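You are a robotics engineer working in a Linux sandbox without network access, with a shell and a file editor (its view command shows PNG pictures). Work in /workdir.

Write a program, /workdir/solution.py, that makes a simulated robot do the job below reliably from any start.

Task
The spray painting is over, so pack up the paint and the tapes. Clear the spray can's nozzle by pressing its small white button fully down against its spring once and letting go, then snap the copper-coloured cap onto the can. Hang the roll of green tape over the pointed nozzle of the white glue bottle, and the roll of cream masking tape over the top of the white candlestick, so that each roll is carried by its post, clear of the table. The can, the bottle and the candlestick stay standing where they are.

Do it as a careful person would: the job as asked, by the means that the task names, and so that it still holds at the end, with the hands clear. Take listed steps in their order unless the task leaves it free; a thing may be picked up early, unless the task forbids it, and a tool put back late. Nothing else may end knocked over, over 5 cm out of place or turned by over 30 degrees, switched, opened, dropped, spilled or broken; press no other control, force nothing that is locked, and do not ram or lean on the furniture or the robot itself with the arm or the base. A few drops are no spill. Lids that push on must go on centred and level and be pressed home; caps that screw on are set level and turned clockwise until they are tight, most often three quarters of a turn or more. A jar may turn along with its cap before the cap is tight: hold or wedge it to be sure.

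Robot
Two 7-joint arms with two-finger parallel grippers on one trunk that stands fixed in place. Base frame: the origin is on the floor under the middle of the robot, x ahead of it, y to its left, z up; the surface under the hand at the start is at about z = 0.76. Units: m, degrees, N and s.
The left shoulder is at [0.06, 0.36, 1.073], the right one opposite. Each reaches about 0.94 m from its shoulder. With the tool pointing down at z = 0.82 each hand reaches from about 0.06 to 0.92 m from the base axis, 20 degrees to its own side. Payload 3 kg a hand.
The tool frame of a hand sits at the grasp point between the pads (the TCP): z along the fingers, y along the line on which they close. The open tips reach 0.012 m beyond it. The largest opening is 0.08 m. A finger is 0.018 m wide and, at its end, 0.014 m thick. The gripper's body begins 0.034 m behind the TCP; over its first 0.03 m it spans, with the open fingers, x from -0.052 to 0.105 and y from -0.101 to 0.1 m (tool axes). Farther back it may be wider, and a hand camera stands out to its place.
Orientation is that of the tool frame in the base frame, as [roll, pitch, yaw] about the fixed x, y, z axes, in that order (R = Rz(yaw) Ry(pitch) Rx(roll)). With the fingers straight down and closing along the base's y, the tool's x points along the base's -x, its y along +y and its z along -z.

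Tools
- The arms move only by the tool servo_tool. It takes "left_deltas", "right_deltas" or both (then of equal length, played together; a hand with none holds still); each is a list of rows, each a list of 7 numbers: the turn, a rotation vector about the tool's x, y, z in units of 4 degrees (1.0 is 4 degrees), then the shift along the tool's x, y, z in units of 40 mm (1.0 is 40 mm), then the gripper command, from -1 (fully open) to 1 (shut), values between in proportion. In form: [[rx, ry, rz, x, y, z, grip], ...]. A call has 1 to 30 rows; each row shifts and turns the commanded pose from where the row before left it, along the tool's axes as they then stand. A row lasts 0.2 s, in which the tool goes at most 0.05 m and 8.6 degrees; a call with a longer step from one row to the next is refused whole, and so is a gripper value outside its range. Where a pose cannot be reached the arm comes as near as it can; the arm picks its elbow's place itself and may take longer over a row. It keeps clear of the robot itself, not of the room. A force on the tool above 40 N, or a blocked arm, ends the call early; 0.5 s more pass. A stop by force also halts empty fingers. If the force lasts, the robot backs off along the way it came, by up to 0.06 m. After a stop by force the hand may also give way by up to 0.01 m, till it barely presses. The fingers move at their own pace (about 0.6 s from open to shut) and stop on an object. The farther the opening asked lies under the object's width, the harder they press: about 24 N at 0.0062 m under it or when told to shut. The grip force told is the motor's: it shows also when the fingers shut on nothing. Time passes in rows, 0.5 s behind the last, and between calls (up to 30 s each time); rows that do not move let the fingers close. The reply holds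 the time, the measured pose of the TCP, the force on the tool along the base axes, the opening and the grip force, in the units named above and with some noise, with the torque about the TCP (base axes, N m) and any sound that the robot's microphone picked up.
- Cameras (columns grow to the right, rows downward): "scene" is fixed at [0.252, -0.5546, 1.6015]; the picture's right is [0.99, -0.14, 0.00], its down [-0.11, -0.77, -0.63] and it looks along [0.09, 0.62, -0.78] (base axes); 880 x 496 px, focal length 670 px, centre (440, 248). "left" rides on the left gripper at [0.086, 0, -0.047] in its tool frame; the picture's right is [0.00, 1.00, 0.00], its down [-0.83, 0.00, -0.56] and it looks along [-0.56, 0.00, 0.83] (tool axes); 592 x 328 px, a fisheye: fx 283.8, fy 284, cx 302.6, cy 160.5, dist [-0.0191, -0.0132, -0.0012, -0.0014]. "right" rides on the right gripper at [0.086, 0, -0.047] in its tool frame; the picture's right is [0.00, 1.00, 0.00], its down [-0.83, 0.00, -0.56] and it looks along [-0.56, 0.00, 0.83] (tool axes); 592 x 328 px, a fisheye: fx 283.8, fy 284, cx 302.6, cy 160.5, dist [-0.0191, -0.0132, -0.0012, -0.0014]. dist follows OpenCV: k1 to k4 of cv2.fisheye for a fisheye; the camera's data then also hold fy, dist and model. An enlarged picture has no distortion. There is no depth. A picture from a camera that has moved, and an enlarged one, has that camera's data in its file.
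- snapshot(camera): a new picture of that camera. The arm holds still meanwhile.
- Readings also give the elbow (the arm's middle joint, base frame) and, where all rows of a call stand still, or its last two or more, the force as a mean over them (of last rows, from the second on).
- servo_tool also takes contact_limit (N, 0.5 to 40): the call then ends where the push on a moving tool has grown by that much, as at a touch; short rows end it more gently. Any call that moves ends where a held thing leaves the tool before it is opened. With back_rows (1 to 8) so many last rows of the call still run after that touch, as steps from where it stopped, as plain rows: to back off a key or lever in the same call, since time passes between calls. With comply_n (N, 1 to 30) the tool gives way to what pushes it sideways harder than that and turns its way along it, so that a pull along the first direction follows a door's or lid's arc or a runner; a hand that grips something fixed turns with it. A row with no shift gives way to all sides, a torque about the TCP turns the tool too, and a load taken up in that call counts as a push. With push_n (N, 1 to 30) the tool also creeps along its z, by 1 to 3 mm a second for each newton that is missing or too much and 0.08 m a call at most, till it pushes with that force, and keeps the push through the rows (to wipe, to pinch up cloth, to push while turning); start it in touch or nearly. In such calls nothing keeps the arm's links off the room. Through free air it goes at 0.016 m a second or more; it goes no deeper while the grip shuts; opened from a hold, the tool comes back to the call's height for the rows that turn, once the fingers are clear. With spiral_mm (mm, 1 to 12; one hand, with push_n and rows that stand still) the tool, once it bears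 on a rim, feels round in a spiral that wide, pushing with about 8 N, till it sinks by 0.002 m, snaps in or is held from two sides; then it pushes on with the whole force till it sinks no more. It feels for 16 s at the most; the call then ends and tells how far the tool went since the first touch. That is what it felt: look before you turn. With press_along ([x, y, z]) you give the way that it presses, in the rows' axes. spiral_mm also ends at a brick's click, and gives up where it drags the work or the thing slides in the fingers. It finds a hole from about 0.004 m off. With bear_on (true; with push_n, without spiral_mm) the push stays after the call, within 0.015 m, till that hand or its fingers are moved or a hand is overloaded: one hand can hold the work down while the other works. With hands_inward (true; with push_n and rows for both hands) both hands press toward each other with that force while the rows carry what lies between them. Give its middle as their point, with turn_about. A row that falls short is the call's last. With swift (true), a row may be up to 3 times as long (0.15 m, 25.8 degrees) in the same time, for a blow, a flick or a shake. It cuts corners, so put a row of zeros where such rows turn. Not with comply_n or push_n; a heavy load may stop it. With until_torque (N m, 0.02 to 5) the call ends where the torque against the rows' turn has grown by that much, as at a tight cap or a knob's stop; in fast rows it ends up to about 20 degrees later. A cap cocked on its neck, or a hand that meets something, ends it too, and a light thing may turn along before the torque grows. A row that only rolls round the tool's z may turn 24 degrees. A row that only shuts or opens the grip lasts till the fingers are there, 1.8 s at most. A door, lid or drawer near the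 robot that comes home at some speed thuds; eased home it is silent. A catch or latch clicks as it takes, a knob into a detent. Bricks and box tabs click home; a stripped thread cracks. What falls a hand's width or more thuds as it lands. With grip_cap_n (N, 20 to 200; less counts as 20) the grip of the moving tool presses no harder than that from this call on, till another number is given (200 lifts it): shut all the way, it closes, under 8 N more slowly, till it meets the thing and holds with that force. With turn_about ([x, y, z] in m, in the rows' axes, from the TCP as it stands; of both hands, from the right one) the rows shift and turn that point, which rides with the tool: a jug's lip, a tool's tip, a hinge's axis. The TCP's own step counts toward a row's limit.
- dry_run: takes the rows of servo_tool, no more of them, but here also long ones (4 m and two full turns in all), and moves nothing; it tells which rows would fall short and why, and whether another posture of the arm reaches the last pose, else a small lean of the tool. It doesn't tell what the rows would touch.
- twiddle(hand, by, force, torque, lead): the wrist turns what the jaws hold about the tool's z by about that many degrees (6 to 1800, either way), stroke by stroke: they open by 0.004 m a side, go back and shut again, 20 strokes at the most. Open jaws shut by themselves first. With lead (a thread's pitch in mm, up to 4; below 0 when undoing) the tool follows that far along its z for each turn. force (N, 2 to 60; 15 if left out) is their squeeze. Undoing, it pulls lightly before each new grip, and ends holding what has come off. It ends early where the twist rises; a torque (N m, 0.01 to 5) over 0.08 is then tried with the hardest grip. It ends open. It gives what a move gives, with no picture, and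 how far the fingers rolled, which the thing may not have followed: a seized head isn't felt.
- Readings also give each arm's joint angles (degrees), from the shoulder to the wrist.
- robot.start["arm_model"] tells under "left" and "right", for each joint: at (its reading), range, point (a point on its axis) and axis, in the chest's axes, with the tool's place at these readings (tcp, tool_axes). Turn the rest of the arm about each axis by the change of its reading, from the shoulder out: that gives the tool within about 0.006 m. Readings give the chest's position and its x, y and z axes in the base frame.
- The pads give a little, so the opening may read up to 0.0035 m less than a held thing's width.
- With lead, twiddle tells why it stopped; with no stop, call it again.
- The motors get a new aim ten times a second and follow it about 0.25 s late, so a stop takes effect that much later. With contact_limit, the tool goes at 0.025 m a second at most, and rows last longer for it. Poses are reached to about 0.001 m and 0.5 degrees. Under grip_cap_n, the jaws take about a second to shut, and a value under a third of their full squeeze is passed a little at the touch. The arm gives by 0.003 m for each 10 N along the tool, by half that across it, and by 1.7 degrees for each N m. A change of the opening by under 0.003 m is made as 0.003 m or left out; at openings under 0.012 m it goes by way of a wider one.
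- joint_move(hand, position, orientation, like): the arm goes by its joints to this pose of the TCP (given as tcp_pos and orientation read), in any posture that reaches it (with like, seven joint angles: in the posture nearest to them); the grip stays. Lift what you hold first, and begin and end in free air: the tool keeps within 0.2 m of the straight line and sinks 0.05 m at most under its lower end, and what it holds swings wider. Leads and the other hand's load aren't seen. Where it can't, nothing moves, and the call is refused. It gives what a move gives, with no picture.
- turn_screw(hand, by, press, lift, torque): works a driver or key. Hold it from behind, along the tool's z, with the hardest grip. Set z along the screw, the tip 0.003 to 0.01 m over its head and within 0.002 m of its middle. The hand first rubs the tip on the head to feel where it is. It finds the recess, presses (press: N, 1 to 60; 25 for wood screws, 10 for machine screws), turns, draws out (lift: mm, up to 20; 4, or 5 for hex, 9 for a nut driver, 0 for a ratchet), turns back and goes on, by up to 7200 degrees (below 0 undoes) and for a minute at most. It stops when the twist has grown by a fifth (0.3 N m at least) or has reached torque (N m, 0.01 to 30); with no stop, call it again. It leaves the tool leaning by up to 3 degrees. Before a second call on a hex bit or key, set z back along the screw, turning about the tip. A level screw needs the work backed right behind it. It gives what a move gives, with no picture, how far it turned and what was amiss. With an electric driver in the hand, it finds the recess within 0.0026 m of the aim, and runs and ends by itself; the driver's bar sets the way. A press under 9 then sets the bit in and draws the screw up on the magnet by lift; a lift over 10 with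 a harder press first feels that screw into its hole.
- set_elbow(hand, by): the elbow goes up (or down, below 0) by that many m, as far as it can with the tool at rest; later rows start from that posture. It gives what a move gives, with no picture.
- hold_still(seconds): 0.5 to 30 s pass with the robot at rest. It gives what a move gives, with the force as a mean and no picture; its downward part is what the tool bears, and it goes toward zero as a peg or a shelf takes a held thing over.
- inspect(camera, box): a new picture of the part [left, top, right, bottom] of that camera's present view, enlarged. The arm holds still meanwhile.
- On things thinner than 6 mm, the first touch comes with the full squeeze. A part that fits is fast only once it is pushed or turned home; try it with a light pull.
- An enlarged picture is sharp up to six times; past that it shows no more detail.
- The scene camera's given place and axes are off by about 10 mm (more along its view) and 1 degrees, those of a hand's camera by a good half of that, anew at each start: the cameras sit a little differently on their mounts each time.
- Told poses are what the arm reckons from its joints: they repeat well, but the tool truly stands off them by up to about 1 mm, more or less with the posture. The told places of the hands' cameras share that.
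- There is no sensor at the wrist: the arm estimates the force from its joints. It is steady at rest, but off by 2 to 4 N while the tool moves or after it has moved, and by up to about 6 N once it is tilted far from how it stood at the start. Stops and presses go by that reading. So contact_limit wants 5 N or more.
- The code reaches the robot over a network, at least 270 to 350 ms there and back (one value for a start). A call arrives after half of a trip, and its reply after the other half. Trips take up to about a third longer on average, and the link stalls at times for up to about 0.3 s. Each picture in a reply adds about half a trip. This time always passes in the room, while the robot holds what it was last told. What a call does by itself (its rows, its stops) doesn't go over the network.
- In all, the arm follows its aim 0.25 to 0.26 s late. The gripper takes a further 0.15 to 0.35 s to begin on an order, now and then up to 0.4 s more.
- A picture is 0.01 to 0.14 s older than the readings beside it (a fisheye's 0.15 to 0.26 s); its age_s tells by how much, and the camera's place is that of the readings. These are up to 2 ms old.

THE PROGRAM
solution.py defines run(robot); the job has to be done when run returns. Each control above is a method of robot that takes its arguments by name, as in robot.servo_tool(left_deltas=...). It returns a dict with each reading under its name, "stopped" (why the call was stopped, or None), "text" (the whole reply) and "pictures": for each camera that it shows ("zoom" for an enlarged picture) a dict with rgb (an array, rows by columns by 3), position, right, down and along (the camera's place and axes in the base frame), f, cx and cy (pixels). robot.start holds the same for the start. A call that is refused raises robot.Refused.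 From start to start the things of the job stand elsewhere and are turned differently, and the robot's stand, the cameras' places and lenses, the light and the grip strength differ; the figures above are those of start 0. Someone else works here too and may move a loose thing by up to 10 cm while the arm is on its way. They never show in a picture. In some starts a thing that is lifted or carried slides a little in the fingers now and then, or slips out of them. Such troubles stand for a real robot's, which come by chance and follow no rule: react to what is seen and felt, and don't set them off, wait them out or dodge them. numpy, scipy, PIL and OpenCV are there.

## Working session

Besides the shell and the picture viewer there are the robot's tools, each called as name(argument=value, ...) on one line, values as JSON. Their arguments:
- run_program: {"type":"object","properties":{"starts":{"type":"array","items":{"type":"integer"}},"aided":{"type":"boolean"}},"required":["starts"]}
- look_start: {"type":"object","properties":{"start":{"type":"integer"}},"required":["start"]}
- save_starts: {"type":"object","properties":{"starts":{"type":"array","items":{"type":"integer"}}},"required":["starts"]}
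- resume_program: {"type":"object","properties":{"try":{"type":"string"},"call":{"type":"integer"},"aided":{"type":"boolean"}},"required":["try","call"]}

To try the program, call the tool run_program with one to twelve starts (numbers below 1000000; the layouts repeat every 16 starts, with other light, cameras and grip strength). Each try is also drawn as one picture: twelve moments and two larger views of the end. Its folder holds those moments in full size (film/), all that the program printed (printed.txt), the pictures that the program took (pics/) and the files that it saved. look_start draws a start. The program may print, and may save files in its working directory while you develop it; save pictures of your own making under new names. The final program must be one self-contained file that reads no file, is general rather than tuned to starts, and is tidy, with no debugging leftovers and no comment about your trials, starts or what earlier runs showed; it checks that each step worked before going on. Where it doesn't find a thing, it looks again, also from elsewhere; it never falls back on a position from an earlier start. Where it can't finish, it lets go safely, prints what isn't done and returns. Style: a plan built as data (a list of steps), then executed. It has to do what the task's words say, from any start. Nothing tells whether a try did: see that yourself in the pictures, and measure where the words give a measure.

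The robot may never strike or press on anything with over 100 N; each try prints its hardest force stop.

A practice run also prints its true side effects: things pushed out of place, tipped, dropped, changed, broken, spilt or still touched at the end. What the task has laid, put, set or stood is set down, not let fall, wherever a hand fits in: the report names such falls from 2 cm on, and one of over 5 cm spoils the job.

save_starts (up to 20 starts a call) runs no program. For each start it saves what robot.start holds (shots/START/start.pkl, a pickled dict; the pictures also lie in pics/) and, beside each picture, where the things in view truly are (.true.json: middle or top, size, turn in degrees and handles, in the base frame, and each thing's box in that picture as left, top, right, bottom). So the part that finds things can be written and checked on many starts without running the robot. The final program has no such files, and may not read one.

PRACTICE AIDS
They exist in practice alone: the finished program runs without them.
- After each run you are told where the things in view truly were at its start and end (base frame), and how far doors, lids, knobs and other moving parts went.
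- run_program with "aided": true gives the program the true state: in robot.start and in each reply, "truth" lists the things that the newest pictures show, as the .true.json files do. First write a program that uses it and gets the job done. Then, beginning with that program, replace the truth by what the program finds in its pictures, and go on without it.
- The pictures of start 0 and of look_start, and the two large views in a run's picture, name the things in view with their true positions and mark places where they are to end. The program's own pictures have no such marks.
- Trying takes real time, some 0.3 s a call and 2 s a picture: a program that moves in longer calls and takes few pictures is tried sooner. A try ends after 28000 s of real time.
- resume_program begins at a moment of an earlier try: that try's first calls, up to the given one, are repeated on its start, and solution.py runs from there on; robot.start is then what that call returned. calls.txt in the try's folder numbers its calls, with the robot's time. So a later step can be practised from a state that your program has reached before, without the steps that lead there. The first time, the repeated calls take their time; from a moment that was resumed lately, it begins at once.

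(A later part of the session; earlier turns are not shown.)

```bash
cd /workdir; ls; ls dev; wc -l dev/main.py; sed -n 1,420p dev/main.py
```

```text
dev
pics
runs
shots
solution.py
start0
aided.py
aided2.py
bare.py
cal2.py
coarse.py
col.py
cover.py
cover2.py
design.py
edge.py
explore1.py
faults.py
fix.pkl
handv.py
head.py
hooks.py
kin.py
layouts.pkl
main.py
main_v1.py
plan.py
rz.py
s.png
s1.png
see.py
sheet.py
sheet0.png
sheet1.png
sheet2.png
sheet3.png
show.py
tab.py
vis.py
1176 dev/main.py
"""Pack up the paint and the tapes.

The job is the list PLAN near the end of this file. All things are found with the hand
cameras: colour proposes places, and a model of the thing's edges confirms and measures them.
Each step is checked, and tried again from a fresh look if the check fails.
Lengths are in metres and angles in degrees, unless a table says otherwise.
"""
import itertools
from dataclasses import dataclass
from functools import cached_property
from typing import Callable

import cv2
import numpy as np
from scipy.ndimage import maximum_filter
from scipy.optimize import least_squares, minimize
from scipy.spatial.transform import Rotation

TABLE = 0.76
TRAVEL = 1.02               # a hand at this height passes over everything
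HOVER = 0.02                # a carried thing keeps this far above its post
OPEN = 0.08
FINGERTIP = 0.012           # how far the fingers reach beyond the grasp point
TILT_RANGE = (-33, 56)      # beyond these tilts the hand's body meets the table
YAWS = np.arange(-135, 196, 15.0)
TOUCH = 6                   # newtons that count as a touch
ATTEMPTS = 10
UP = np.array([0.0, 0.0, 1.0])
FLAT = np.array([1.0, 1.0, 0.0])

# Places of the left hand as (x, y, z, yaw, tilt); the right hand uses their mirror images.
PARK = (0.45, 0.44, 1.16, 15, 15)
LOOKOUTS = [(0.42, 0.26, 1.17, 0, 22), (0.62, 0.28, 1.15, 0, 30), (0.55, 0.02, 1.16, -15, 26),
            (0.42, -0.14, 1.13, 35, 14), (0.45, 0.13, 1.03, 50, 34), (0.60, 0.20, 1.17, 70, 44),
            (0.50, 0.31, 1.15, 105, 36)]


class Setback(Exception):
    """An attempt at a step went wrong; the step may be tried again."""


class OutOfRange(Setback):
    """The working arm does not see or does not reach a thing; the other arm may."""


# ---------------------------------------------------------------- geometry

@dataclass(frozen=True)
class Pose:
    p: np.ndarray
    R: np.ndarray

    def __matmul__(self, other):
        return Pose(self.carry(other.p), self.R @ other.R)

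    def carry(self, points):
        return points @ self.R.T + self.p

    def local(self, points):
        return (points - self.p) @ self.R

    def inverse(self):
        return Pose(-self.p @ self.R, self.R.T)

    def shifted(self, by):
        return Pose(self.p + by, self.R)

    def turned(self, axes, angles):
        """The pose turned about its own axes."""
        return Pose(self.p, self.R @ turn(axes, angles))

    @property
    def axis(self):
        return self.R[:, 2]

    @property
    def lean(self):
        return np.degrees(np.arccos(np.clip(self.axis[2], -1, 1)))


def turn(axes, angles):
    return Rotation.from_euler(axes, angles, degrees=True).as_matrix()


def upright(point):
    return Pose(np.asarray(point, float), np.eye(3))


def tool(aim):
    """The tool's pose for an aim (x, y, z, yaw, tilt). The jaws always close along a level line."""
    return Pose(np.array(aim[:3], float), turn("ZY", (aim[3], 180 + aim[4])))


def ahead(yaw):
    """The level direction in which the fingers of a tilted hand point."""
    return -turn("z", yaw)[:, 0]


def at_height(aim, z):
    return np.r_[aim[:2], z, aim[3:]]


def drawn_back(aim):
    return np.r_[aim[:3] - 0.06 * tool(aim).axis, aim[3:]]


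def aim_distance(aim, other):
    return np.linalg.norm((aim - other) * (1, 1, 1, 0.004, 0.004))


def aims_between(start, end, step, turn_step):
    change = end - start
    count = int(np.ceil(max(np.linalg.norm(change[:3]) / step, np.linalg.norm(change[3:]) / turn_step, 1)))
    return [start + change * (i + 1) / count for i in range(count)]


def table_grid(step, z):
    x, y = np.meshgrid(np.arange(0.14, 0.84, step), np.arange(-0.52, 0.52, step), indexing="ij")
    return np.dstack([x, y, np.full_like(x, z)])


# ---------------------------------------------------------------- the things

# Colours relative to the table's: middle and spread of (log G, log R/G, log G/B).
COLOURS = {"green": ((-0.20, -0.50, 0.30), (0.70, 0.20, 0.20)),
           "cream": ((0.10, -0.01, 0.16), (0.45, 0.05, 0.07)),
           "copper": ((-0.45, 0.17, 0.03), (0.60, 0.09, 0.08)),
           "white": ((0.27, -0.10, -0.10), (0.22, 0.055, 0.07)),
           "steel": ((-0.35, -0.07, -0.05), (0.30, 0.05, 0.08)),
           "table": ((0.00, 0.00, 0.00), (0.35, 0.07, 0.08))}


@dataclass(eq=False)
class Thing:
    """A body of revolution. Its frame lies at half its height; its tables are in mm from its foot."""
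    name: str
    outline: list       # (radius, height), up the outside and down the inside
    rims: list          # corners of the outline that show as edges
    walls: list         # sides of the outline that show against the background
    probes: list        # (colour, radius, height, weight) of circles that should have that colour
    bulk: list          # (radius, height) of cylinders that enclose it
    facets: int = 0     # 0 if it is round
    mouth: float = 0    # the radius of the opening in its foot, if it is a cup

    @cached_property
    def half(self):
        return max(z for _, z in self.outline) / 2000

    @cached_property
    def radius(self):
        return max(r for r, _ in self.outline) / 1000

    @cached_property
    def section(self):
        """The solid part of the outline as a mask with two cells to the mm."""
        corners = np.round(2 * np.array(self.outline) + [0, 10]).astype(np.int32)
        return cv2.erode(cv2.fillPoly(np.zeros((400, 100), np.uint8), [corners], 1), np.ones((5, 5), np.uint8))

    @cached_property
    def opening(self):
        """The opening of the fingers with which they come to it and leave it."""
        return min(OPEN, 2 * self.radius + 0.026)

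    def widening(self, angle):
        if not self.facets:
            return 1
        sector = np.pi / self.facets
        return 1 / np.cos((angle + sector) % (2 * sector) - sector)

    def point(self, radius, height, angle):
        r = radius * self.widening(angle) / 1000
        return np.stack(np.broadcast_arrays(r * np.cos(angle), r * np.sin(angle), height / 1000 - self.half), -1)

    def hides(self, points, eye):
        """Which of the points the thing hides from the eye, all given in the thing's frame."""
        rays = (eye - points) / np.linalg.norm(eye - points, axis=1, keepdims=True)
        x, y, z = np.moveaxis(points[:, None] + rays[:, None] * np.arange(0.001, 0.2, 0.002)[:, None], -1, 0)
        r = np.hypot(x, y) / self.widening(np.arctan2(y, x))
        return self.section[np.clip(2000 * (z + self.half) + 10.5, 0, 399).astype(int),
                            np.clip(2000 * r + 0.5, 0, 99).astype(int)].any(axis=1)

    def edges(self, eye):
        """Points on the edges that the eye sees, and for each a neighbour on the same edge."""
        runs = []
        mouth = [(self.mouth, 0)] if self.mouth and eye[2] < -self.half else []
        for radius, height in [self.outline[k] for k in self.rims] + mouth:
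            count = 8 * int(np.clip(radius * 0.4, 3, 8))
            angles = (np.arange(count) + 0.5) * 2 * np.pi / count
            runs.append([self.point(radius, height, angles + nudge) for nudge in (0, 0.01)])
        for (r0, z0), (r1, z1) in (self.outline[k:k + 2] for k in self.walls):
            count = int(np.clip((z1 - z0) / 2, 3, 40))
            shares = (np.arange(count) + 0.5) / count
            grazing = (r0 + (r1 - r0) * (1000 * (eye[2] + self.half) - z0) / (z1 - z0)) / (1000 * np.hypot(*eye[:2]) + 1e-6)
            for sign in (-1, 1) if abs(grazing) < 0.9 else ():
                angle = np.arctan2(eye[1], eye[0]) + sign * np.arccos(grazing)
                runs.append([self.point(r0 + (r1 - r0) * s, z0 + (z1 - z0) * s, angle) for s in (shares, shares + 0.01)])
        points, neighbours = np.concatenate(runs, axis=1)
        seen = ~self.hides(points, eye)
        return points[seen], neighbours[seen]

    def depth(self, lean):
        """How far it reaches below its middle at that lean."""
        return self.half * abs(np.cos(np.radians(lean))) + self.radius * np.sin(np.radians(lean))

    def standing(self, spot):
        """Its possible poses when it stands on the table at that spot."""
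        pose = upright(spot * FLAT + UP * (TABLE + self.half))
        return [pose.turned("z", spin) for spin in (np.arange(6) * 60 / self.facets if self.facets else [0])]

    def fallen(self, spot):
        """Poses that it may have at that spot after a fall: standing, leaning or on its side."""
        turns = [(0, 0)] + [(way, 22) for way in range(0, 360, 45)] + [(way, 90) for way in range(0, 180, 15)]
        if self.mouth:
            turns += [(way, lean + 180) for way, lean in turns]
        poses = [Pose(spot * FLAT, turn("ZY", angles)) for angles in turns]
        return [pose.shifted(UP * (TABLE + self.depth(pose.lean))) for pose in poses]

    def ways(self, pose):
        """The poses that look the same as the given one."""
        return [pose] if self.mouth else [pose, pose.turned("x", 180)]

    def rim_points(self, count):
        """Points around its upper and its lower end, at its largest radius."""
        angles = np.arange(count) * 2 * np.pi / count
        return np.vstack([self.point(1000 * self.radius, height, angles) for height in (2000 * self.half, 0)])

    def cylinders(self, pose):
        """Upright cylinders (x, y, radius, top) that enclose it."""
        if 15 < pose.lean < 165:
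            return [(*pose.p[:2], np.hypot(self.radius, self.half), pose.p[2] + self.depth(pose.lean))]
        return [(*pose.p[:2], r / 1000, pose.p[2] - self.half + z / 1000) for r, z in self.bulk]


CAN = Thing(
    "spray can", rims=[2, 5, 7], walls=[1, 6], bulk=[(34, 145), (27, 157), (14, 181)],
    outline=[(0, 0), (33.2, 0), (33.2, 137.5), (26.5, 151), (13.5, 160), (13.5, 164), (7.5, 164), (7.5, 179.5), (0, 181)],
    probes=[("white", 4, 172, 0.6), ("steel", 23, 153, 0.6), ("white", 23, 153, -0.4)])
BOTTLE = Thing(
    "glue bottle", rims=[3, 4, 5, 6], walls=[3, 5], bulk=[(34, 118), (22, 132), (15, 148), (8, 175)],
    outline=[(0, 0), (20, 0), (20, 125), (14.4, 135), (14.4, 148), (7.7, 148), (3.4, 175), (0, 175)],
    probes=[("white", 2, 165, 0.3), ("white", 9, 143, 0.4), ("white", 12, 110, 0.3), ("white", 30, 165, -0.4)])
CANDLESTICK = Thing(
    "candlestick", rims=[2, 8, 9], walls=[], bulk=[(45, 14), (32, 28), (22, 106)], facets=8,
    outline=[(0, 0), (41, 0), (41, 10), (29, 22), (13, 35), (11, 60), (18, 79), (18, 100), (20.5, 106),
             (11.75, 106), (10.4, 87), (0, 87)],
    probes=[("white", 16, 106, 0.5), ("white", 32, 15, 0.5), ("white", 60, 5, -0.4)])
CAP = Thing(
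    "copper cap", rims=[1, 2], walls=[1], bulk=[(21, 34)], mouth=18.9,
    outline=[(0, 0), (20.75, 0), (20.75, 33.2), (19.5, 34), (0, 34)],
    probes=[("copper", 4, 20, 0.5), ("copper", 13, 20, 0.5), ("copper", 40, 17, -0.7)])
GREEN_ROLL = Thing(
    "green tape", rims=[0, 1, 2, 3, 4], walls=[1], bulk=[(31, 19)],
    outline=[(17.1, 0), (31, 0), (31, 19), (20.25, 19), (17.1, 19)],
    probes=[("green", 10, 19, 0.35), ("green", 26, 19, 0.85), ("green", 50, 10, -0.6)])
CREAM_ROLL = Thing(
    "masking tape", rims=[0, 1, 2, 3], walls=[1], bulk=[(36, 24)],
    outline=[(24.85, 0), (36, 0), (36, 24), (24.85, 24)],
    probes=[("cream", 10, 24, 0.35), ("cream", 31, 24, 0.85), ("cream", 56, 12, -0.6)])
BARE_PATCH = Thing(
    "bare table", rims=[], walls=[], bulk=[], outline=[(0, 0), (90, 0)],
    probes=[("table", 15, 0, 0.25), ("table", 40, 0, 0.25), ("table", 65, 0, 0.25), ("table", 90, 0, 0.25)])
POSTS = (CAN, BOTTLE, CANDLESTICK)
LOOSE = (CAP, GREEN_ROLL, CREAM_ROLL)


# ---------------------------------------------------------------- seeing

MIN_COLOUR = 0.2            # least colour match for a place to be worth a closer test
MIN_EDGES = 0.25            # least edge match for a thing to count as seen


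def camera_pose(picture):
    axes = np.array([picture["right"], picture["down"], picture["along"]]).T
    return Pose(np.array(picture["position"]), Rotation.from_matrix(axes).as_matrix())


def in_field(points, loaded=False):
    """Which points, in a hand camera's frame, lie in its field and are not behind the hand or its load."""
    x, y = np.moveaxis(points[..., :2] / np.maximum(points[..., 2:], 1e-3), -1, 0)
    lower_limit = 0.02 if loaded else np.where(abs(x) < 0.27, 0.6, 0.2)
    return (abs(x) < 0.79) & (y > -0.85) & (y < lower_limit)


class View:
    """An enlarged picture from a hand camera, which is free of distortion."""

    def __init__(self, picture, mount_error, loaded):
        self.rgb, self.focal, self.loaded = picture["rgb"], picture["f"], loaded
        self.centre = np.array([picture["cx"], picture["cy"]]) - 0.5
        self.told = camera_pose(picture)
        self.edge_fields = {}
        self.correct(mount_error)

    def correct(self, mount_error):
        self.camera = self.told @ Pose(mount_error[:3], Rotation.from_rotvec(mount_error[3:]).as_matrix())

    def slopes(self, points):
        local = self.camera.local(points)
        return local[..., :2] / np.maximum(local[..., 2:], 1e-3)

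    def on_table(self, slopes):
        rays = np.c_[slopes, np.ones(len(slopes))] @ self.camera.R.T
        return self.camera.p + rays * (TABLE - self.camera.p[2]) / rays[:, 2:]

    def pixels(self, points):
        return (self.slopes(points) * self.focal + self.centre).astype(np.float32)

    def frames(self, points):
        pixels = self.pixels(points)
        return ((pixels > 2) & (pixels < np.array(self.rgb.shape[1::-1]) - 3)).all(axis=-1)

    def shows(self, points):
        return self.frames(points) & in_field(self.camera.local(points), self.loaded)

    def sample(self, image, points):
        """The image's values at a two-dimensional array of points."""
        return cv2.remap(image, self.pixels(points), None, cv2.INTER_LINEAR)

    @cached_property
    def log(self):
        return np.log(self.rgb.astype(np.float32) + 8)

    @cached_property
    def colours(self):
        """For each named colour a map of how well the pixels match it."""
        table = table_grid(0.008, TABLE)[20:60, 20:-20]
        smooth = cv2.GaussianBlur(self.log, (0, 0), 1)
        r, g, b = np.moveaxis(smooth - np.median(self.sample(smooth, table)[self.shows(table)], axis=0), -1, 0)
        tone = np.dstack([g, r - g, g - b])
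        return {name: np.exp(-(((tone - middle) / spread) ** 2).sum(axis=2)).astype(np.float32)
                for name, (middle, spread) in COLOURS.items()}

    def edge_field(self, blur, point):
        """Gradients as doubled angles, scaled by the local contrast; blur is a length at the point."""
        sigma = round(max(0.9, blur * self.focal / np.linalg.norm(point - self.camera.p)) * 3) / 3
        if sigma not in self.edge_fields:
            smooth = cv2.GaussianBlur(self.log, (0, 0), sigma)
            gx, gy = (cv2.Sobel(smooth, -1, *order) * sigma / 8 for order in ((1, 0), (0, 1)))
            contrast = cv2.GaussianBlur((gx * gx + gy * gy).sum(axis=2), (0, 0), 2 * sigma) + 0.009 ** 2
            doubled = np.dstack([(gx * gx - gy * gy).sum(axis=2), (2 * gx * gy).sum(axis=2)])
            self.edge_fields[sigma] = doubled / (2.5 * contrast[..., None])
        return self.edge_fields[sigma]


def match_table(views, reach):
    """Marks of the table's grain that two views share, as (view, slopes, other view, slopes)."""
    step, patch = 0.001, 16
    grid, margin = table_grid(step, TABLE), patch + reach
    maps = []
    for view in views:
        sigma = 0.5 * view.focal * step / (view.camera.p[2] - TABLE)
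        grey = view.sample(cv2.GaussianBlur(view.log.mean(axis=2), (0, 0), sigma), grid)
        grain = np.clip(cv2.GaussianBlur(grey, (0, 0), 1.2) - cv2.GaussianBlur(grey, (0, 0), 5), -0.06, 0.06)
        usable = cv2.erode(view.shows(grid).astype(np.uint8), np.ones((2 * margin + 3,) * 2, np.uint8), borderValue=0)
        maps.append((view, grain, usable))
    matches = []
    for (view, grain, usable), (other, other_grain, other_usable) in itertools.combinations(maps, 2):
        corners = cv2.goodFeaturesToTrack(grain, 200, 0.01, patch, mask=usable & other_usable, blockSize=9)
        here, there = [], []
        for col, row in [] if corners is None else corners[:, 0].astype(int):
            likeness = cv2.matchTemplate(other_grain[row - margin:row + margin + 1, col - margin:col + margin + 1],
                                         grain[row - patch:row + patch + 1, col - patch:col + patch + 1],
                                         cv2.TM_CCOEFF_NORMED)
            i, j = np.unravel_index(likeness.argmax(), likeness.shape)
            if likeness[i, j] > 0.75 and 0 < min(i, j) and max(i, j) < 2 * reach:
                vertex = [(a - c) / (2 * (a - 2 * b + c) - 1e-9) for a, b, c in (likeness[i - 1:i + 2, j], likeness[i, j - 1:j + 2])]
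                here.append(grid[row, col])
                there.append(grid[row, col] + step * np.r_[np.add((i, j), vertex) - reach, 0])
        if here:
            matches.append((view, view.slopes(np.array(here)), other, other.slopes(np.array(there))))
    return matches


def calibrate(views):
    """The shift and turn of the camera on its mount that make the views agree on the table's grain."""
    def misfit(error):
        for view in views:
            view.correct(error)
        return np.concatenate([(other.slopes(view.on_table(here)) - there).ravel()
                               for view, here, other, there in matches] + [0.1 * error])

    mount_error = np.zeros(6)
    for reach in (24, 5):
        matches = match_table(views, reach)
        for scale in (0.007, 0.0015):
            mount_error = least_squares(misfit, mount_error, loss="cauchy", f_scale=scale, x_scale=0.01).x
        agreeing = (abs(misfit(mount_error)) < 0.003).sum()
    if agreeing < 200:
        raise OutOfRange("the hand camera's views do not agree")
    return mount_error


def colour_match(thing, views, middles):
    """How well the colours around a two-dimensional array of points fit the thing having its middle there."""
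    total = 0
    for colour, radius, height, weight in thing.probes:
        match = seen = 0
        for offset, view in itertools.product(thing.point(radius, height, np.arange(12) * np.pi / 6), views):
            shown = view.shows(middles + offset)
            match = match + shown * view.sample(view.colours[colour], middles + offset)
            seen = seen + shown
        total = total + weight * match / np.maximum(seen, 18)
    return total


def likely_spots(thing, views):
    """The few places on the table whose colours fit the thing best."""
    grid = table_grid(0.006, TABLE + thing.half)
    match = colour_match(thing, views, grid)
    peaks = (match == maximum_filter(match, 7)) & (match > MIN_COLOUR)
    return list(grid[peaks][np.argsort(-match[peaks])[:4]])


class EdgeModel:
    """The edges that a thing near a given pose shows in some views. Screens are (thing, pose) in the way."""

    def __init__(self, thing, pose, views, screens, blur):
        self.parts = []
        for view in views:
            points, neighbours = thing.edges(pose.local(view.camera.p))
```

```bash
cd /workdir; sed -n 420,800p dev/main.py
```

```text
            points, neighbours = thing.edges(pose.local(view.camera.p))
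            placed = pose.carry(points)
            seen = view.frames(placed)
            for screen, place in screens:
                seen &= ~screen.hides(place.local(placed), place.local(view.camera.p))
            if seen.any():
                run = (view.slopes(pose.carry(neighbours)) - view.slopes(placed))[seen]
                doubled = 2 * np.arctan2(run[:, 1], run[:, 0])
                field = view.edge_field(blur, pose.p + UP * thing.half)
                self.parts.append((view, field, points[seen], -np.c_[np.cos(doubled), np.sin(doubled)]))
        self.count = sum(len(points) for _, _, points, _ in self.parts)

    def match(self, pose, shifts=np.zeros((1, 3))):
        """For each shift of the pose, how well the pictures' edges follow the model's (about 0 to 1)."""
        total = np.zeros(len(shifts))
        for view, field, points, normals in self.parts:
            total += (view.sample(field, pose.carry(points) + shifts[:, None]) * normals).sum(axis=(1, 2))
        return total / (self.count + 15)


def fit(thing, views, guesses, reach, freedom, screens=(), blur=0.0004):
    """(edge match, pose) of the thing near the best guess. It moves by x, y, z and two tilts: freedom of them."""
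    coarse = max(reach / 14, blur)
    steps = np.arange(-14, 15) * coarse
    shifts = np.array([(x, y, 0) for x in steps for y in steps if np.hypot(x, y) <= reach])
    free = list(range(freedom)) + [5] * bool(thing.facets)

    def slide(pose):
        match = EdgeModel(thing, pose, views, screens, coarse).match(pose, shifts)
        return match.max(), pose.shifted(shifts[match.argmax()])

    def polish(pose, scale):
        def moved(x):
            change = np.zeros(6)
            change[free] = x * scale
            return Pose(pose.p + change[:3], pose.R @ Rotation.from_rotvec(change[3:] / thing.radius).as_matrix())

        model = EdgeModel(thing, pose, views, screens, scale)
        simplex = np.vstack([np.zeros(len(free)), np.eye(len(free))])
        result = minimize(lambda x: -model.match(moved(x))[0], simplex[0], method="Nelder-Mead",
                          options=dict(initial_simplex=simplex, xatol=0.05, fatol=0.001))
        return -result.fun, moved(result.x)

    rough = sorted(map(slide, guesses), key=lambda found: -found[0])[:3]
    return max((polish(polish(pose, max(coarse, 2 * blur))[1], blur) for _, pose in rough), key=lambda found: found[0])


def right_way_up(thing, pose, views):
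    """The pose or its flip: a cup's axis points away from its mouth, and a roll's points upward."""
    flipped = pose.turned("x", 180)
    if not thing.mouth:
        return pose if pose.axis[2] > 0 else flipped
    return min((pose, flipped), key=lambda choice: hollowness(thing, choice, views))


def hollowness(thing, pose, views):
    """Above 0 if the thing's upper end looks like a mouth, which is streaked or dark where a lid is smooth."""
    face = pose.carry(thing.point(np.arange(2, 17, 1.0)[:, None], 2000 * thing.half, np.arange(48) * np.pi / 24))
    evidence = 0
    for view in views:
        sight = view.camera.p - face[0, 0]
        facing = pose.axis @ sight / np.linalg.norm(sight)
        if facing > 0.1 and view.frames(face).all():
            grey = cv2.GaussianBlur(view.log.mean(axis=2), (0, 0), 1.5)
            shades = view.sample(grey, face)
            streaks = np.log(abs(np.diff(shades, axis=0)).mean() / 0.03)
            darkness = np.median(grey) - np.median(shades)
            evidence += facing * (streaks + 2 * max(darkness - 0.9, 0))
    return evidence


# ---------------------------------------------------------------- the arms

# Balls (x, y, z, radius) in mm in the tool's frame that enclose one half of the open hand.
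HALF_HAND = ([(0, 46, 1, 13), (0, 51, -22, 14)]                                             # finger
             + [(0, y, z, 23) for y in (12, 36, 60, 82) for z in (-56, -79, -102)]          # body
             + [(0, 90, -47, 14), (-41, 8, -50, 15), (-41, 8, -69, 15)]                     # its corner, its back
             + [(88, 0, -64, 23), (60, 0, -77, 12), (38, 0, -87, 12)]                       # camera
             + [(0, 0, z, 51) for z in (-135, -170, -210, -250)] + [(0, 56, -130, 28), (0, 80, -124, 22)])  # wrist
HAND = np.unique(np.vstack([HALF_HAND, np.multiply(HALF_HAND, (1, -1, 1, 1))]), axis=0) / 1000
# The corners of fingertips, body and camera that come nearest to the table.
HAND_CORNERS = np.array([(0.009, 0, 0.012), (-0.009, 0, 0.012), (-0.052, 0, -0.045), (0.098, 0, -0.05)])


def hand_balls(pose):
    return np.c_[pose.carry(HAND[:, :3]), HAND[:, 3]]


def level_tilt(grip):
    """The hand tilt at which a thing held with that grip stands upright."""
    return np.degrees(np.arctan2(grip.axis[0], -grip.axis[2]))


def is_square(grip):
    """Whether the jaws close across the thing's diameter."""
    return abs(grip.axis[1]) < 0.2


class Chain:
    """An arm's kinematics, to judge a route before it is taken."""

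    def __init__(self, start, name):
        model, chest = start["arm_model"][name], np.array(start["chest position"])
        self.zero = np.radians(model["at"])
        self.low, self.high = np.radians(model["range"]).T
        self.points = np.array(model["point"]) + chest
        self.axes = np.array(model["axis"]) / np.linalg.norm(model["axis"], axis=1, keepdims=True)
        self.tool = Pose(np.array(model["tcp"]) + chest, np.array(model["tool_axes"]).T)

    def forward(self, joints):
        """The tool's pose, and a point and the direction of each joint's axis."""
        link, points, axes = upright(np.zeros(3)), [], []
        turns = Rotation.from_rotvec(self.axes * (joints - self.zero)[:, None]).as_matrix()
        for R, point, axis in zip(turns, self.points, self.axes):
            points.append(link.carry(point))
            axes.append(link.R @ axis)
            link = link @ Pose(point - R @ point, R)
        return link @ self.tool, np.array(points), np.array(axes)

    def follow(self, goal, joints):
        """The joint angles nearest to the given ones that reach the goal, or None."""
        for _ in range(25):
            pose, points, axes = self.forward(joints)
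            error = np.r_[goal.p - pose.p, 0.3 * Rotation.from_matrix(goal.R @ pose.R.T).as_rotvec()]
            if np.linalg.norm(error) < 0.001:
                return joints
            jacobian = np.vstack([np.cross(axes, pose.p - points).T, 0.3 * axes.T])
            change = jacobian.T @ np.linalg.solve(jacobian @ jacobian.T + 1e-4 * np.eye(6), error)
            joints = joints + change * min(1, 0.25 / abs(change).max())
        return None

    def margin(self, joints):
        return np.degrees(np.minimum(joints - self.low, self.high - joints)).min()

    def balls(self, joints):
        """Balls that enclose the hand and the forearm."""
        pose, points, axes = self.forward(joints)
        elbow, wrist = points[3], points[5]
        forearm = [(*(wrist + (elbow - wrist) * share + axes[5] * aside), 0.055)
                   for share in (0, 0.2, 0.4, 0.7) for aside in (-0.07, 0, 0.07)]
        return np.vstack([hand_balls(pose), forearm])


class Arm:
    """One arm with its hand and its camera."""

    def __init__(self, robot, name):
        self.robot, self.name, self.side = robot, name, 1 if name == "left" else -1
        self.reply = robot.start
        self.chain = Chain(robot.start, name)
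        self.lens = robot.start["pictures"][name]
        self.mount = self.pose.inverse() @ camera_pose(self.lens)
        self.mount_error = None
        self.opening = OPEN
        self.load = None        # the thing in the hand
        self.grip = None        # its pose in the tool's frame
        self.squarely = False   # whether it is held across its diameter
        self.taken_at = None    # the aim at which it was taken
        self.bumps = []         # aims at which something stood in the way
        self.parked = False
        self.heard = ""

    def reading(self, key):
        return np.array(self.reply[f"{self.name}_{key}"])

    @property
    def pose(self):
        return Pose(self.reading("tcp_pos"), turn("xyz", self.reading("orientation")))

    @property
    def aim(self):
        pose = self.pose
        yaw, tilt = np.degrees(np.arctan2([-pose.R[0, 1], pose.R[2, 0]], [pose.R[1, 1], -pose.R[2, 2]]))
        return np.r_[pose.p, (yaw + 150) % 360 - 150, tilt]

    def mirrored(self, aim):
        return np.multiply(aim, (1, self.side, 1, self.side, 1))

    @property
    def holding(self):
        return self.reading("grip_width") > 0.012 and self.reading("gripper_force") > 8

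    def play(self, poses, **options):
        """Take the tool through the poses. Tells whether the motion was stopped."""
        rows, self.parked = [], False
        for before, after in zip([self.pose] + poses, poses):
            change = before.inverse() @ after
            rotation = Rotation.from_matrix(change.R).as_rotvec(degrees=True)
            rows.append(np.r_[rotation / 4, change.p / 0.04, 1 - 2 * self.opening / OPEN].tolist())
        for first in range(0, len(rows), 30):
            self.reply = self.robot.servo_tool(**{f"{self.name}_deltas": rows[first:first + 30]}, **options)
            self.heard += "".join(line for line in self.reply["text"].splitlines() if line.startswith("heard"))
            if self.load and not self.holding:
                lost, self.load = self.load, None
                raise Setback(f"the {lost.name} is no longer in the fingers")
            if self.reply["stopped"]:
                return True
        return False

    def move(self, *route, strict=True):
        """Go through free air along the aims of a route."""
        aims = [aim for start, end in zip((self.aim,) + route, route)
                for aim in aims_between(start, end, 0.03 if self.load else 0.04, 7)]
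        if self.play([tool(aim) for aim in aims]):
            self.bumps.append(self.aim)
            raise Setback("the arm was stopped on its way")
        miss = self.aim - route[-1]
        if strict and (np.linalg.norm(miss[:3]) > 0.006 or abs(miss[3:]).max() > 3):
            self.bumps.append(route[-1])
            raise Setback("the arm fell short of its aim")

    def lower(self, aim):
        """Go slowly to the aim. Tells whether a touch ended the motion."""
        return self.play([tool(a) for a in aims_between(self.aim, aim, 0.004, 2)], contact_limit=TOUCH)

    def rise(self):
        if self.aim[2] < TRAVEL - 0.01:
            self.move(at_height(self.aim, TRAVEL), strict=False)

    def park(self):
        """Go aside, and unwind the joints to the posture that the arm started in."""
        if self.parked:
            return
        aim = self.mirrored(PARK)
        self.rise()
        self.move(aim, strict=False)
        self.reply = self.robot.joint_move(
            hand=self.name, position=aim[:3].tolist(), like=list(self.robot.start[f"{self.name}_joint angles"]),
            orientation=Rotation.from_matrix(tool(aim).R).as_euler("xyz", degrees=True).tolist())
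        self.parked = aim_distance(self.aim, aim) < 0.03
        if not self.parked:
            raise Setback(f"the {self.name} arm did not get out of the way")

    def set_opening(self, opening):
        self.opening, self.load = opening, None
        self.play([self.pose], grip_cap_n=40)

    def close_on(self, thing, pose):
        """Take hold of a thing that has that pose."""
        self.set_opening(0)
        if not self.holding:
            raise Setback(f"the fingers did not get hold of the {thing.name}")
        grip = min((self.pose.inverse() @ way for way in thing.ways(pose)),
                   key=lambda grip: abs(level_tilt(grip) - np.mean(TILT_RANGE)))
        self.load, self.grip, self.taken_at = thing, Pose(grip.p * (1, 0, 1), grip.R), self.aim
        self.squarely = is_square(grip) and abs(self.reading("grip_width") + 0.001 - 2 * thing.radius) < 0.005

    def holding_at(self, middle, yaw, tilt):
        """The aim that brings the middle of the load to a point."""
        return np.r_[middle - tool((0, 0, 0, yaw, tilt)).carry(self.grip.p), yaw, tilt]

    def press(self, force, depth):
        """Push straight down until the hand bears the force, then ease off. Tells whether it came to bear it."""
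        start, idle = self.pose.p, self.reading("contact_force")[2]
        asked, felt, stopped = np.zeros(3), 0, False
        while felt < force and start[2] - self.pose.p[2] < depth and asked[2] > -0.04 and not stopped:
            shift = -UP * np.clip((force + 1 - felt) / 3000, 0.001, 0.005) + 0.7 * FLAT * (start - self.pose.p) * (felt > 5)
            stopped = self.play([self.pose.shifted(shift * share) for share in (1 / 3, 2 / 3, 1)])
            asked += shift
            felt = self.reading("contact_force")[2] - idle
        if not stopped:
            slack = self.pose.p - start - asked
            self.play([self.pose.shifted(slack * share) for share in (1 / 3, 2 / 3, 1)])
        return felt >= force or stopped

    def look(self, point=None, reach=0.055):
        """A view of all that the camera sees, or of what lies within reach of a point."""
        focal, centre = self.lens["f"], np.array([self.lens["cx"], self.lens["cy"]])
        middle, half = centre - (0, 0.11 * focal), 0.6 * focal
        if point is not None:
            x, y, z = sight = (self.pose @ self.mount).local(point)
            off_axis = np.hypot(x, y) + 1e-9
            middle = centre + focal * np.arctan2(off_axis, z) * np.array([x, y]) / off_axis
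            half = focal * np.arctan(reach / np.linalg.norm(sight))
        size = np.array(self.lens["rgb"].shape[1::-1])
        box = np.r_[np.clip(middle - half, 0, size - 30), np.clip(middle + half, 30, size)].astype(int)
        picture = self.robot.inspect(camera=self.name, box=box.tolist())["pictures"]["zoom"]
        return View(picture, np.zeros(6) if self.mount_error is None else self.mount_error, self.load is not None)


# ---------------------------------------------------------------- the job

@dataclass(frozen=True)
class Step:
    text: str
    action: Callable
    post: Thing
    thing: Thing = None     # what goes onto the post
    seat: float = 0         # the height of its middle over the table when it is in place
    play: float = 0         # how much higher than that it may come to rest
    tilts: tuple = ()       # the hand tilts with which it can be put there, the best first
    yaw: float = 0          # the best yaw for the left hand
    peek: float = 0         # how far beside the carried thing's middle the camera looks at the post
    force: float = 0        # the push that takes it home


def suits(step, level):
    return min(step.tilts) - 4 <= level <= max(step.tilts) + 4


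def resting_tilt(level):
    """(quarter turns from upright, hand tilt) for putting down a thing that stands upright at that tilt."""
    low, high = TILT_RANGE
    quarters = 0 if low - 25 < level < high + 25 else round((level - np.mean(TILT_RANGE)) / 90)
    return quarters, np.clip(level - 90 * quarters, low, high)


def grasp_aim(middle, yaw, tilt, aside=0.0):
    """The aim that puts the pads on a thing's middle, as nearly as the table allows, or aside along their line."""
    lowest = TABLE + 0.003 - tool((0, 0, 0, yaw, tilt)).carry(HAND_CORNERS)[:, 2].min()
    above = max(0.006, lowest - middle[2])
    short = 0.55 * above * np.tan(np.radians(tilt))
    return np.r_[middle + UP * above - ahead(yaw) * short + ahead(yaw + 90) * aside, yaw, tilt]


def gap(balls, cylinders):
    """The least distance between any ball and any upright cylinder."""
    x, y, radius, top = np.reshape(cylinders, (-1, 4)).T[..., None]
    aside = np.maximum(np.hypot(balls[:, 0] - x, balls[:, 1] - y) - radius, 0)
    return np.min(np.hypot(aside, np.maximum(balls[:, 2] - top, 0)) - balls[:, 3], initial=1)


class Job:
    def __init__(self, robot):
        self.robot = robot
        self.left, self.right = Arm(robot, "left"), Arm(robot, "right")
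        self.arm = self.right   # the arm at work; the other one is parked
        self.views = []         # its latest survey of the table, while that is trusted
        self.where = {}         # the latest pose of each thing
        self.doubts = []        # places where a thing seemed to be but was not
        self.pressed = set()    # the things that have been pressed home
        self.finished = set()   # the things whose steps are done

    # ---- finding things

    def use(self, arm):
        if arm is not self.arm:
            self.arm.park()
            self.arm, self.views = arm, []
        self.left.park()
        self.right.park()

    def nearest_first(self, aims):
        here = self.arm.aim
        return aims if aim_distance(aims[0], here) <= aim_distance(aims[-1], here) else aims[::-1]

    def survey(self):
        """Look over the table from all lookouts and note where the things stand."""
        arm, views = self.arm, []
        arm.rise()
        for aim in self.nearest_first([arm.mirrored(aim) for aim in LOOKOUTS]):
            arm.move(aim, strict=False)
            views.append(arm.look())
        if arm.mount_error is None:
            arm.mount_error = calibrate(views)
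        self.views = views
        for thing in POSTS + LOOSE:
            guesses = [pose for spot in likely_spots(thing, views) for pose in thing.standing(spot)]
            if thing in POSTS and thing in self.where:
                guesses.append(self.where[thing])
            if guesses and thing is not arm.load and thing not in self.finished:
                match, pose = fit(thing, views, guesses, 0.016, 2, blur=0.0008)
                if match > MIN_EDGES and (thing in POSTS or self.post_at(pose.p) is None):
                    self.where[thing] = pose

    def find_post(self, post):
        if not self.views:
            self.survey()
        if post not in self.where:
            raise OutOfRange(f"the {post.name} is not in sight")

    def posts(self):
        return [(post, self.where[post]) for post in POSTS if post in self.where]

    def post_at(self, point):
        return next((post for post, pose in self.posts() if np.linalg.norm((point - pose.p) * FLAT) < 0.035), None)

    def bare_spots(self):
        """(cost, place) of the barest places of the table between the robot and the posts."""
        grid = table_grid(0.04, TABLE)
        x, y, _ = np.moveaxis(grid - np.mean([pose.p for _, pose in self.posts()], axis=0), -1, 0)
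```

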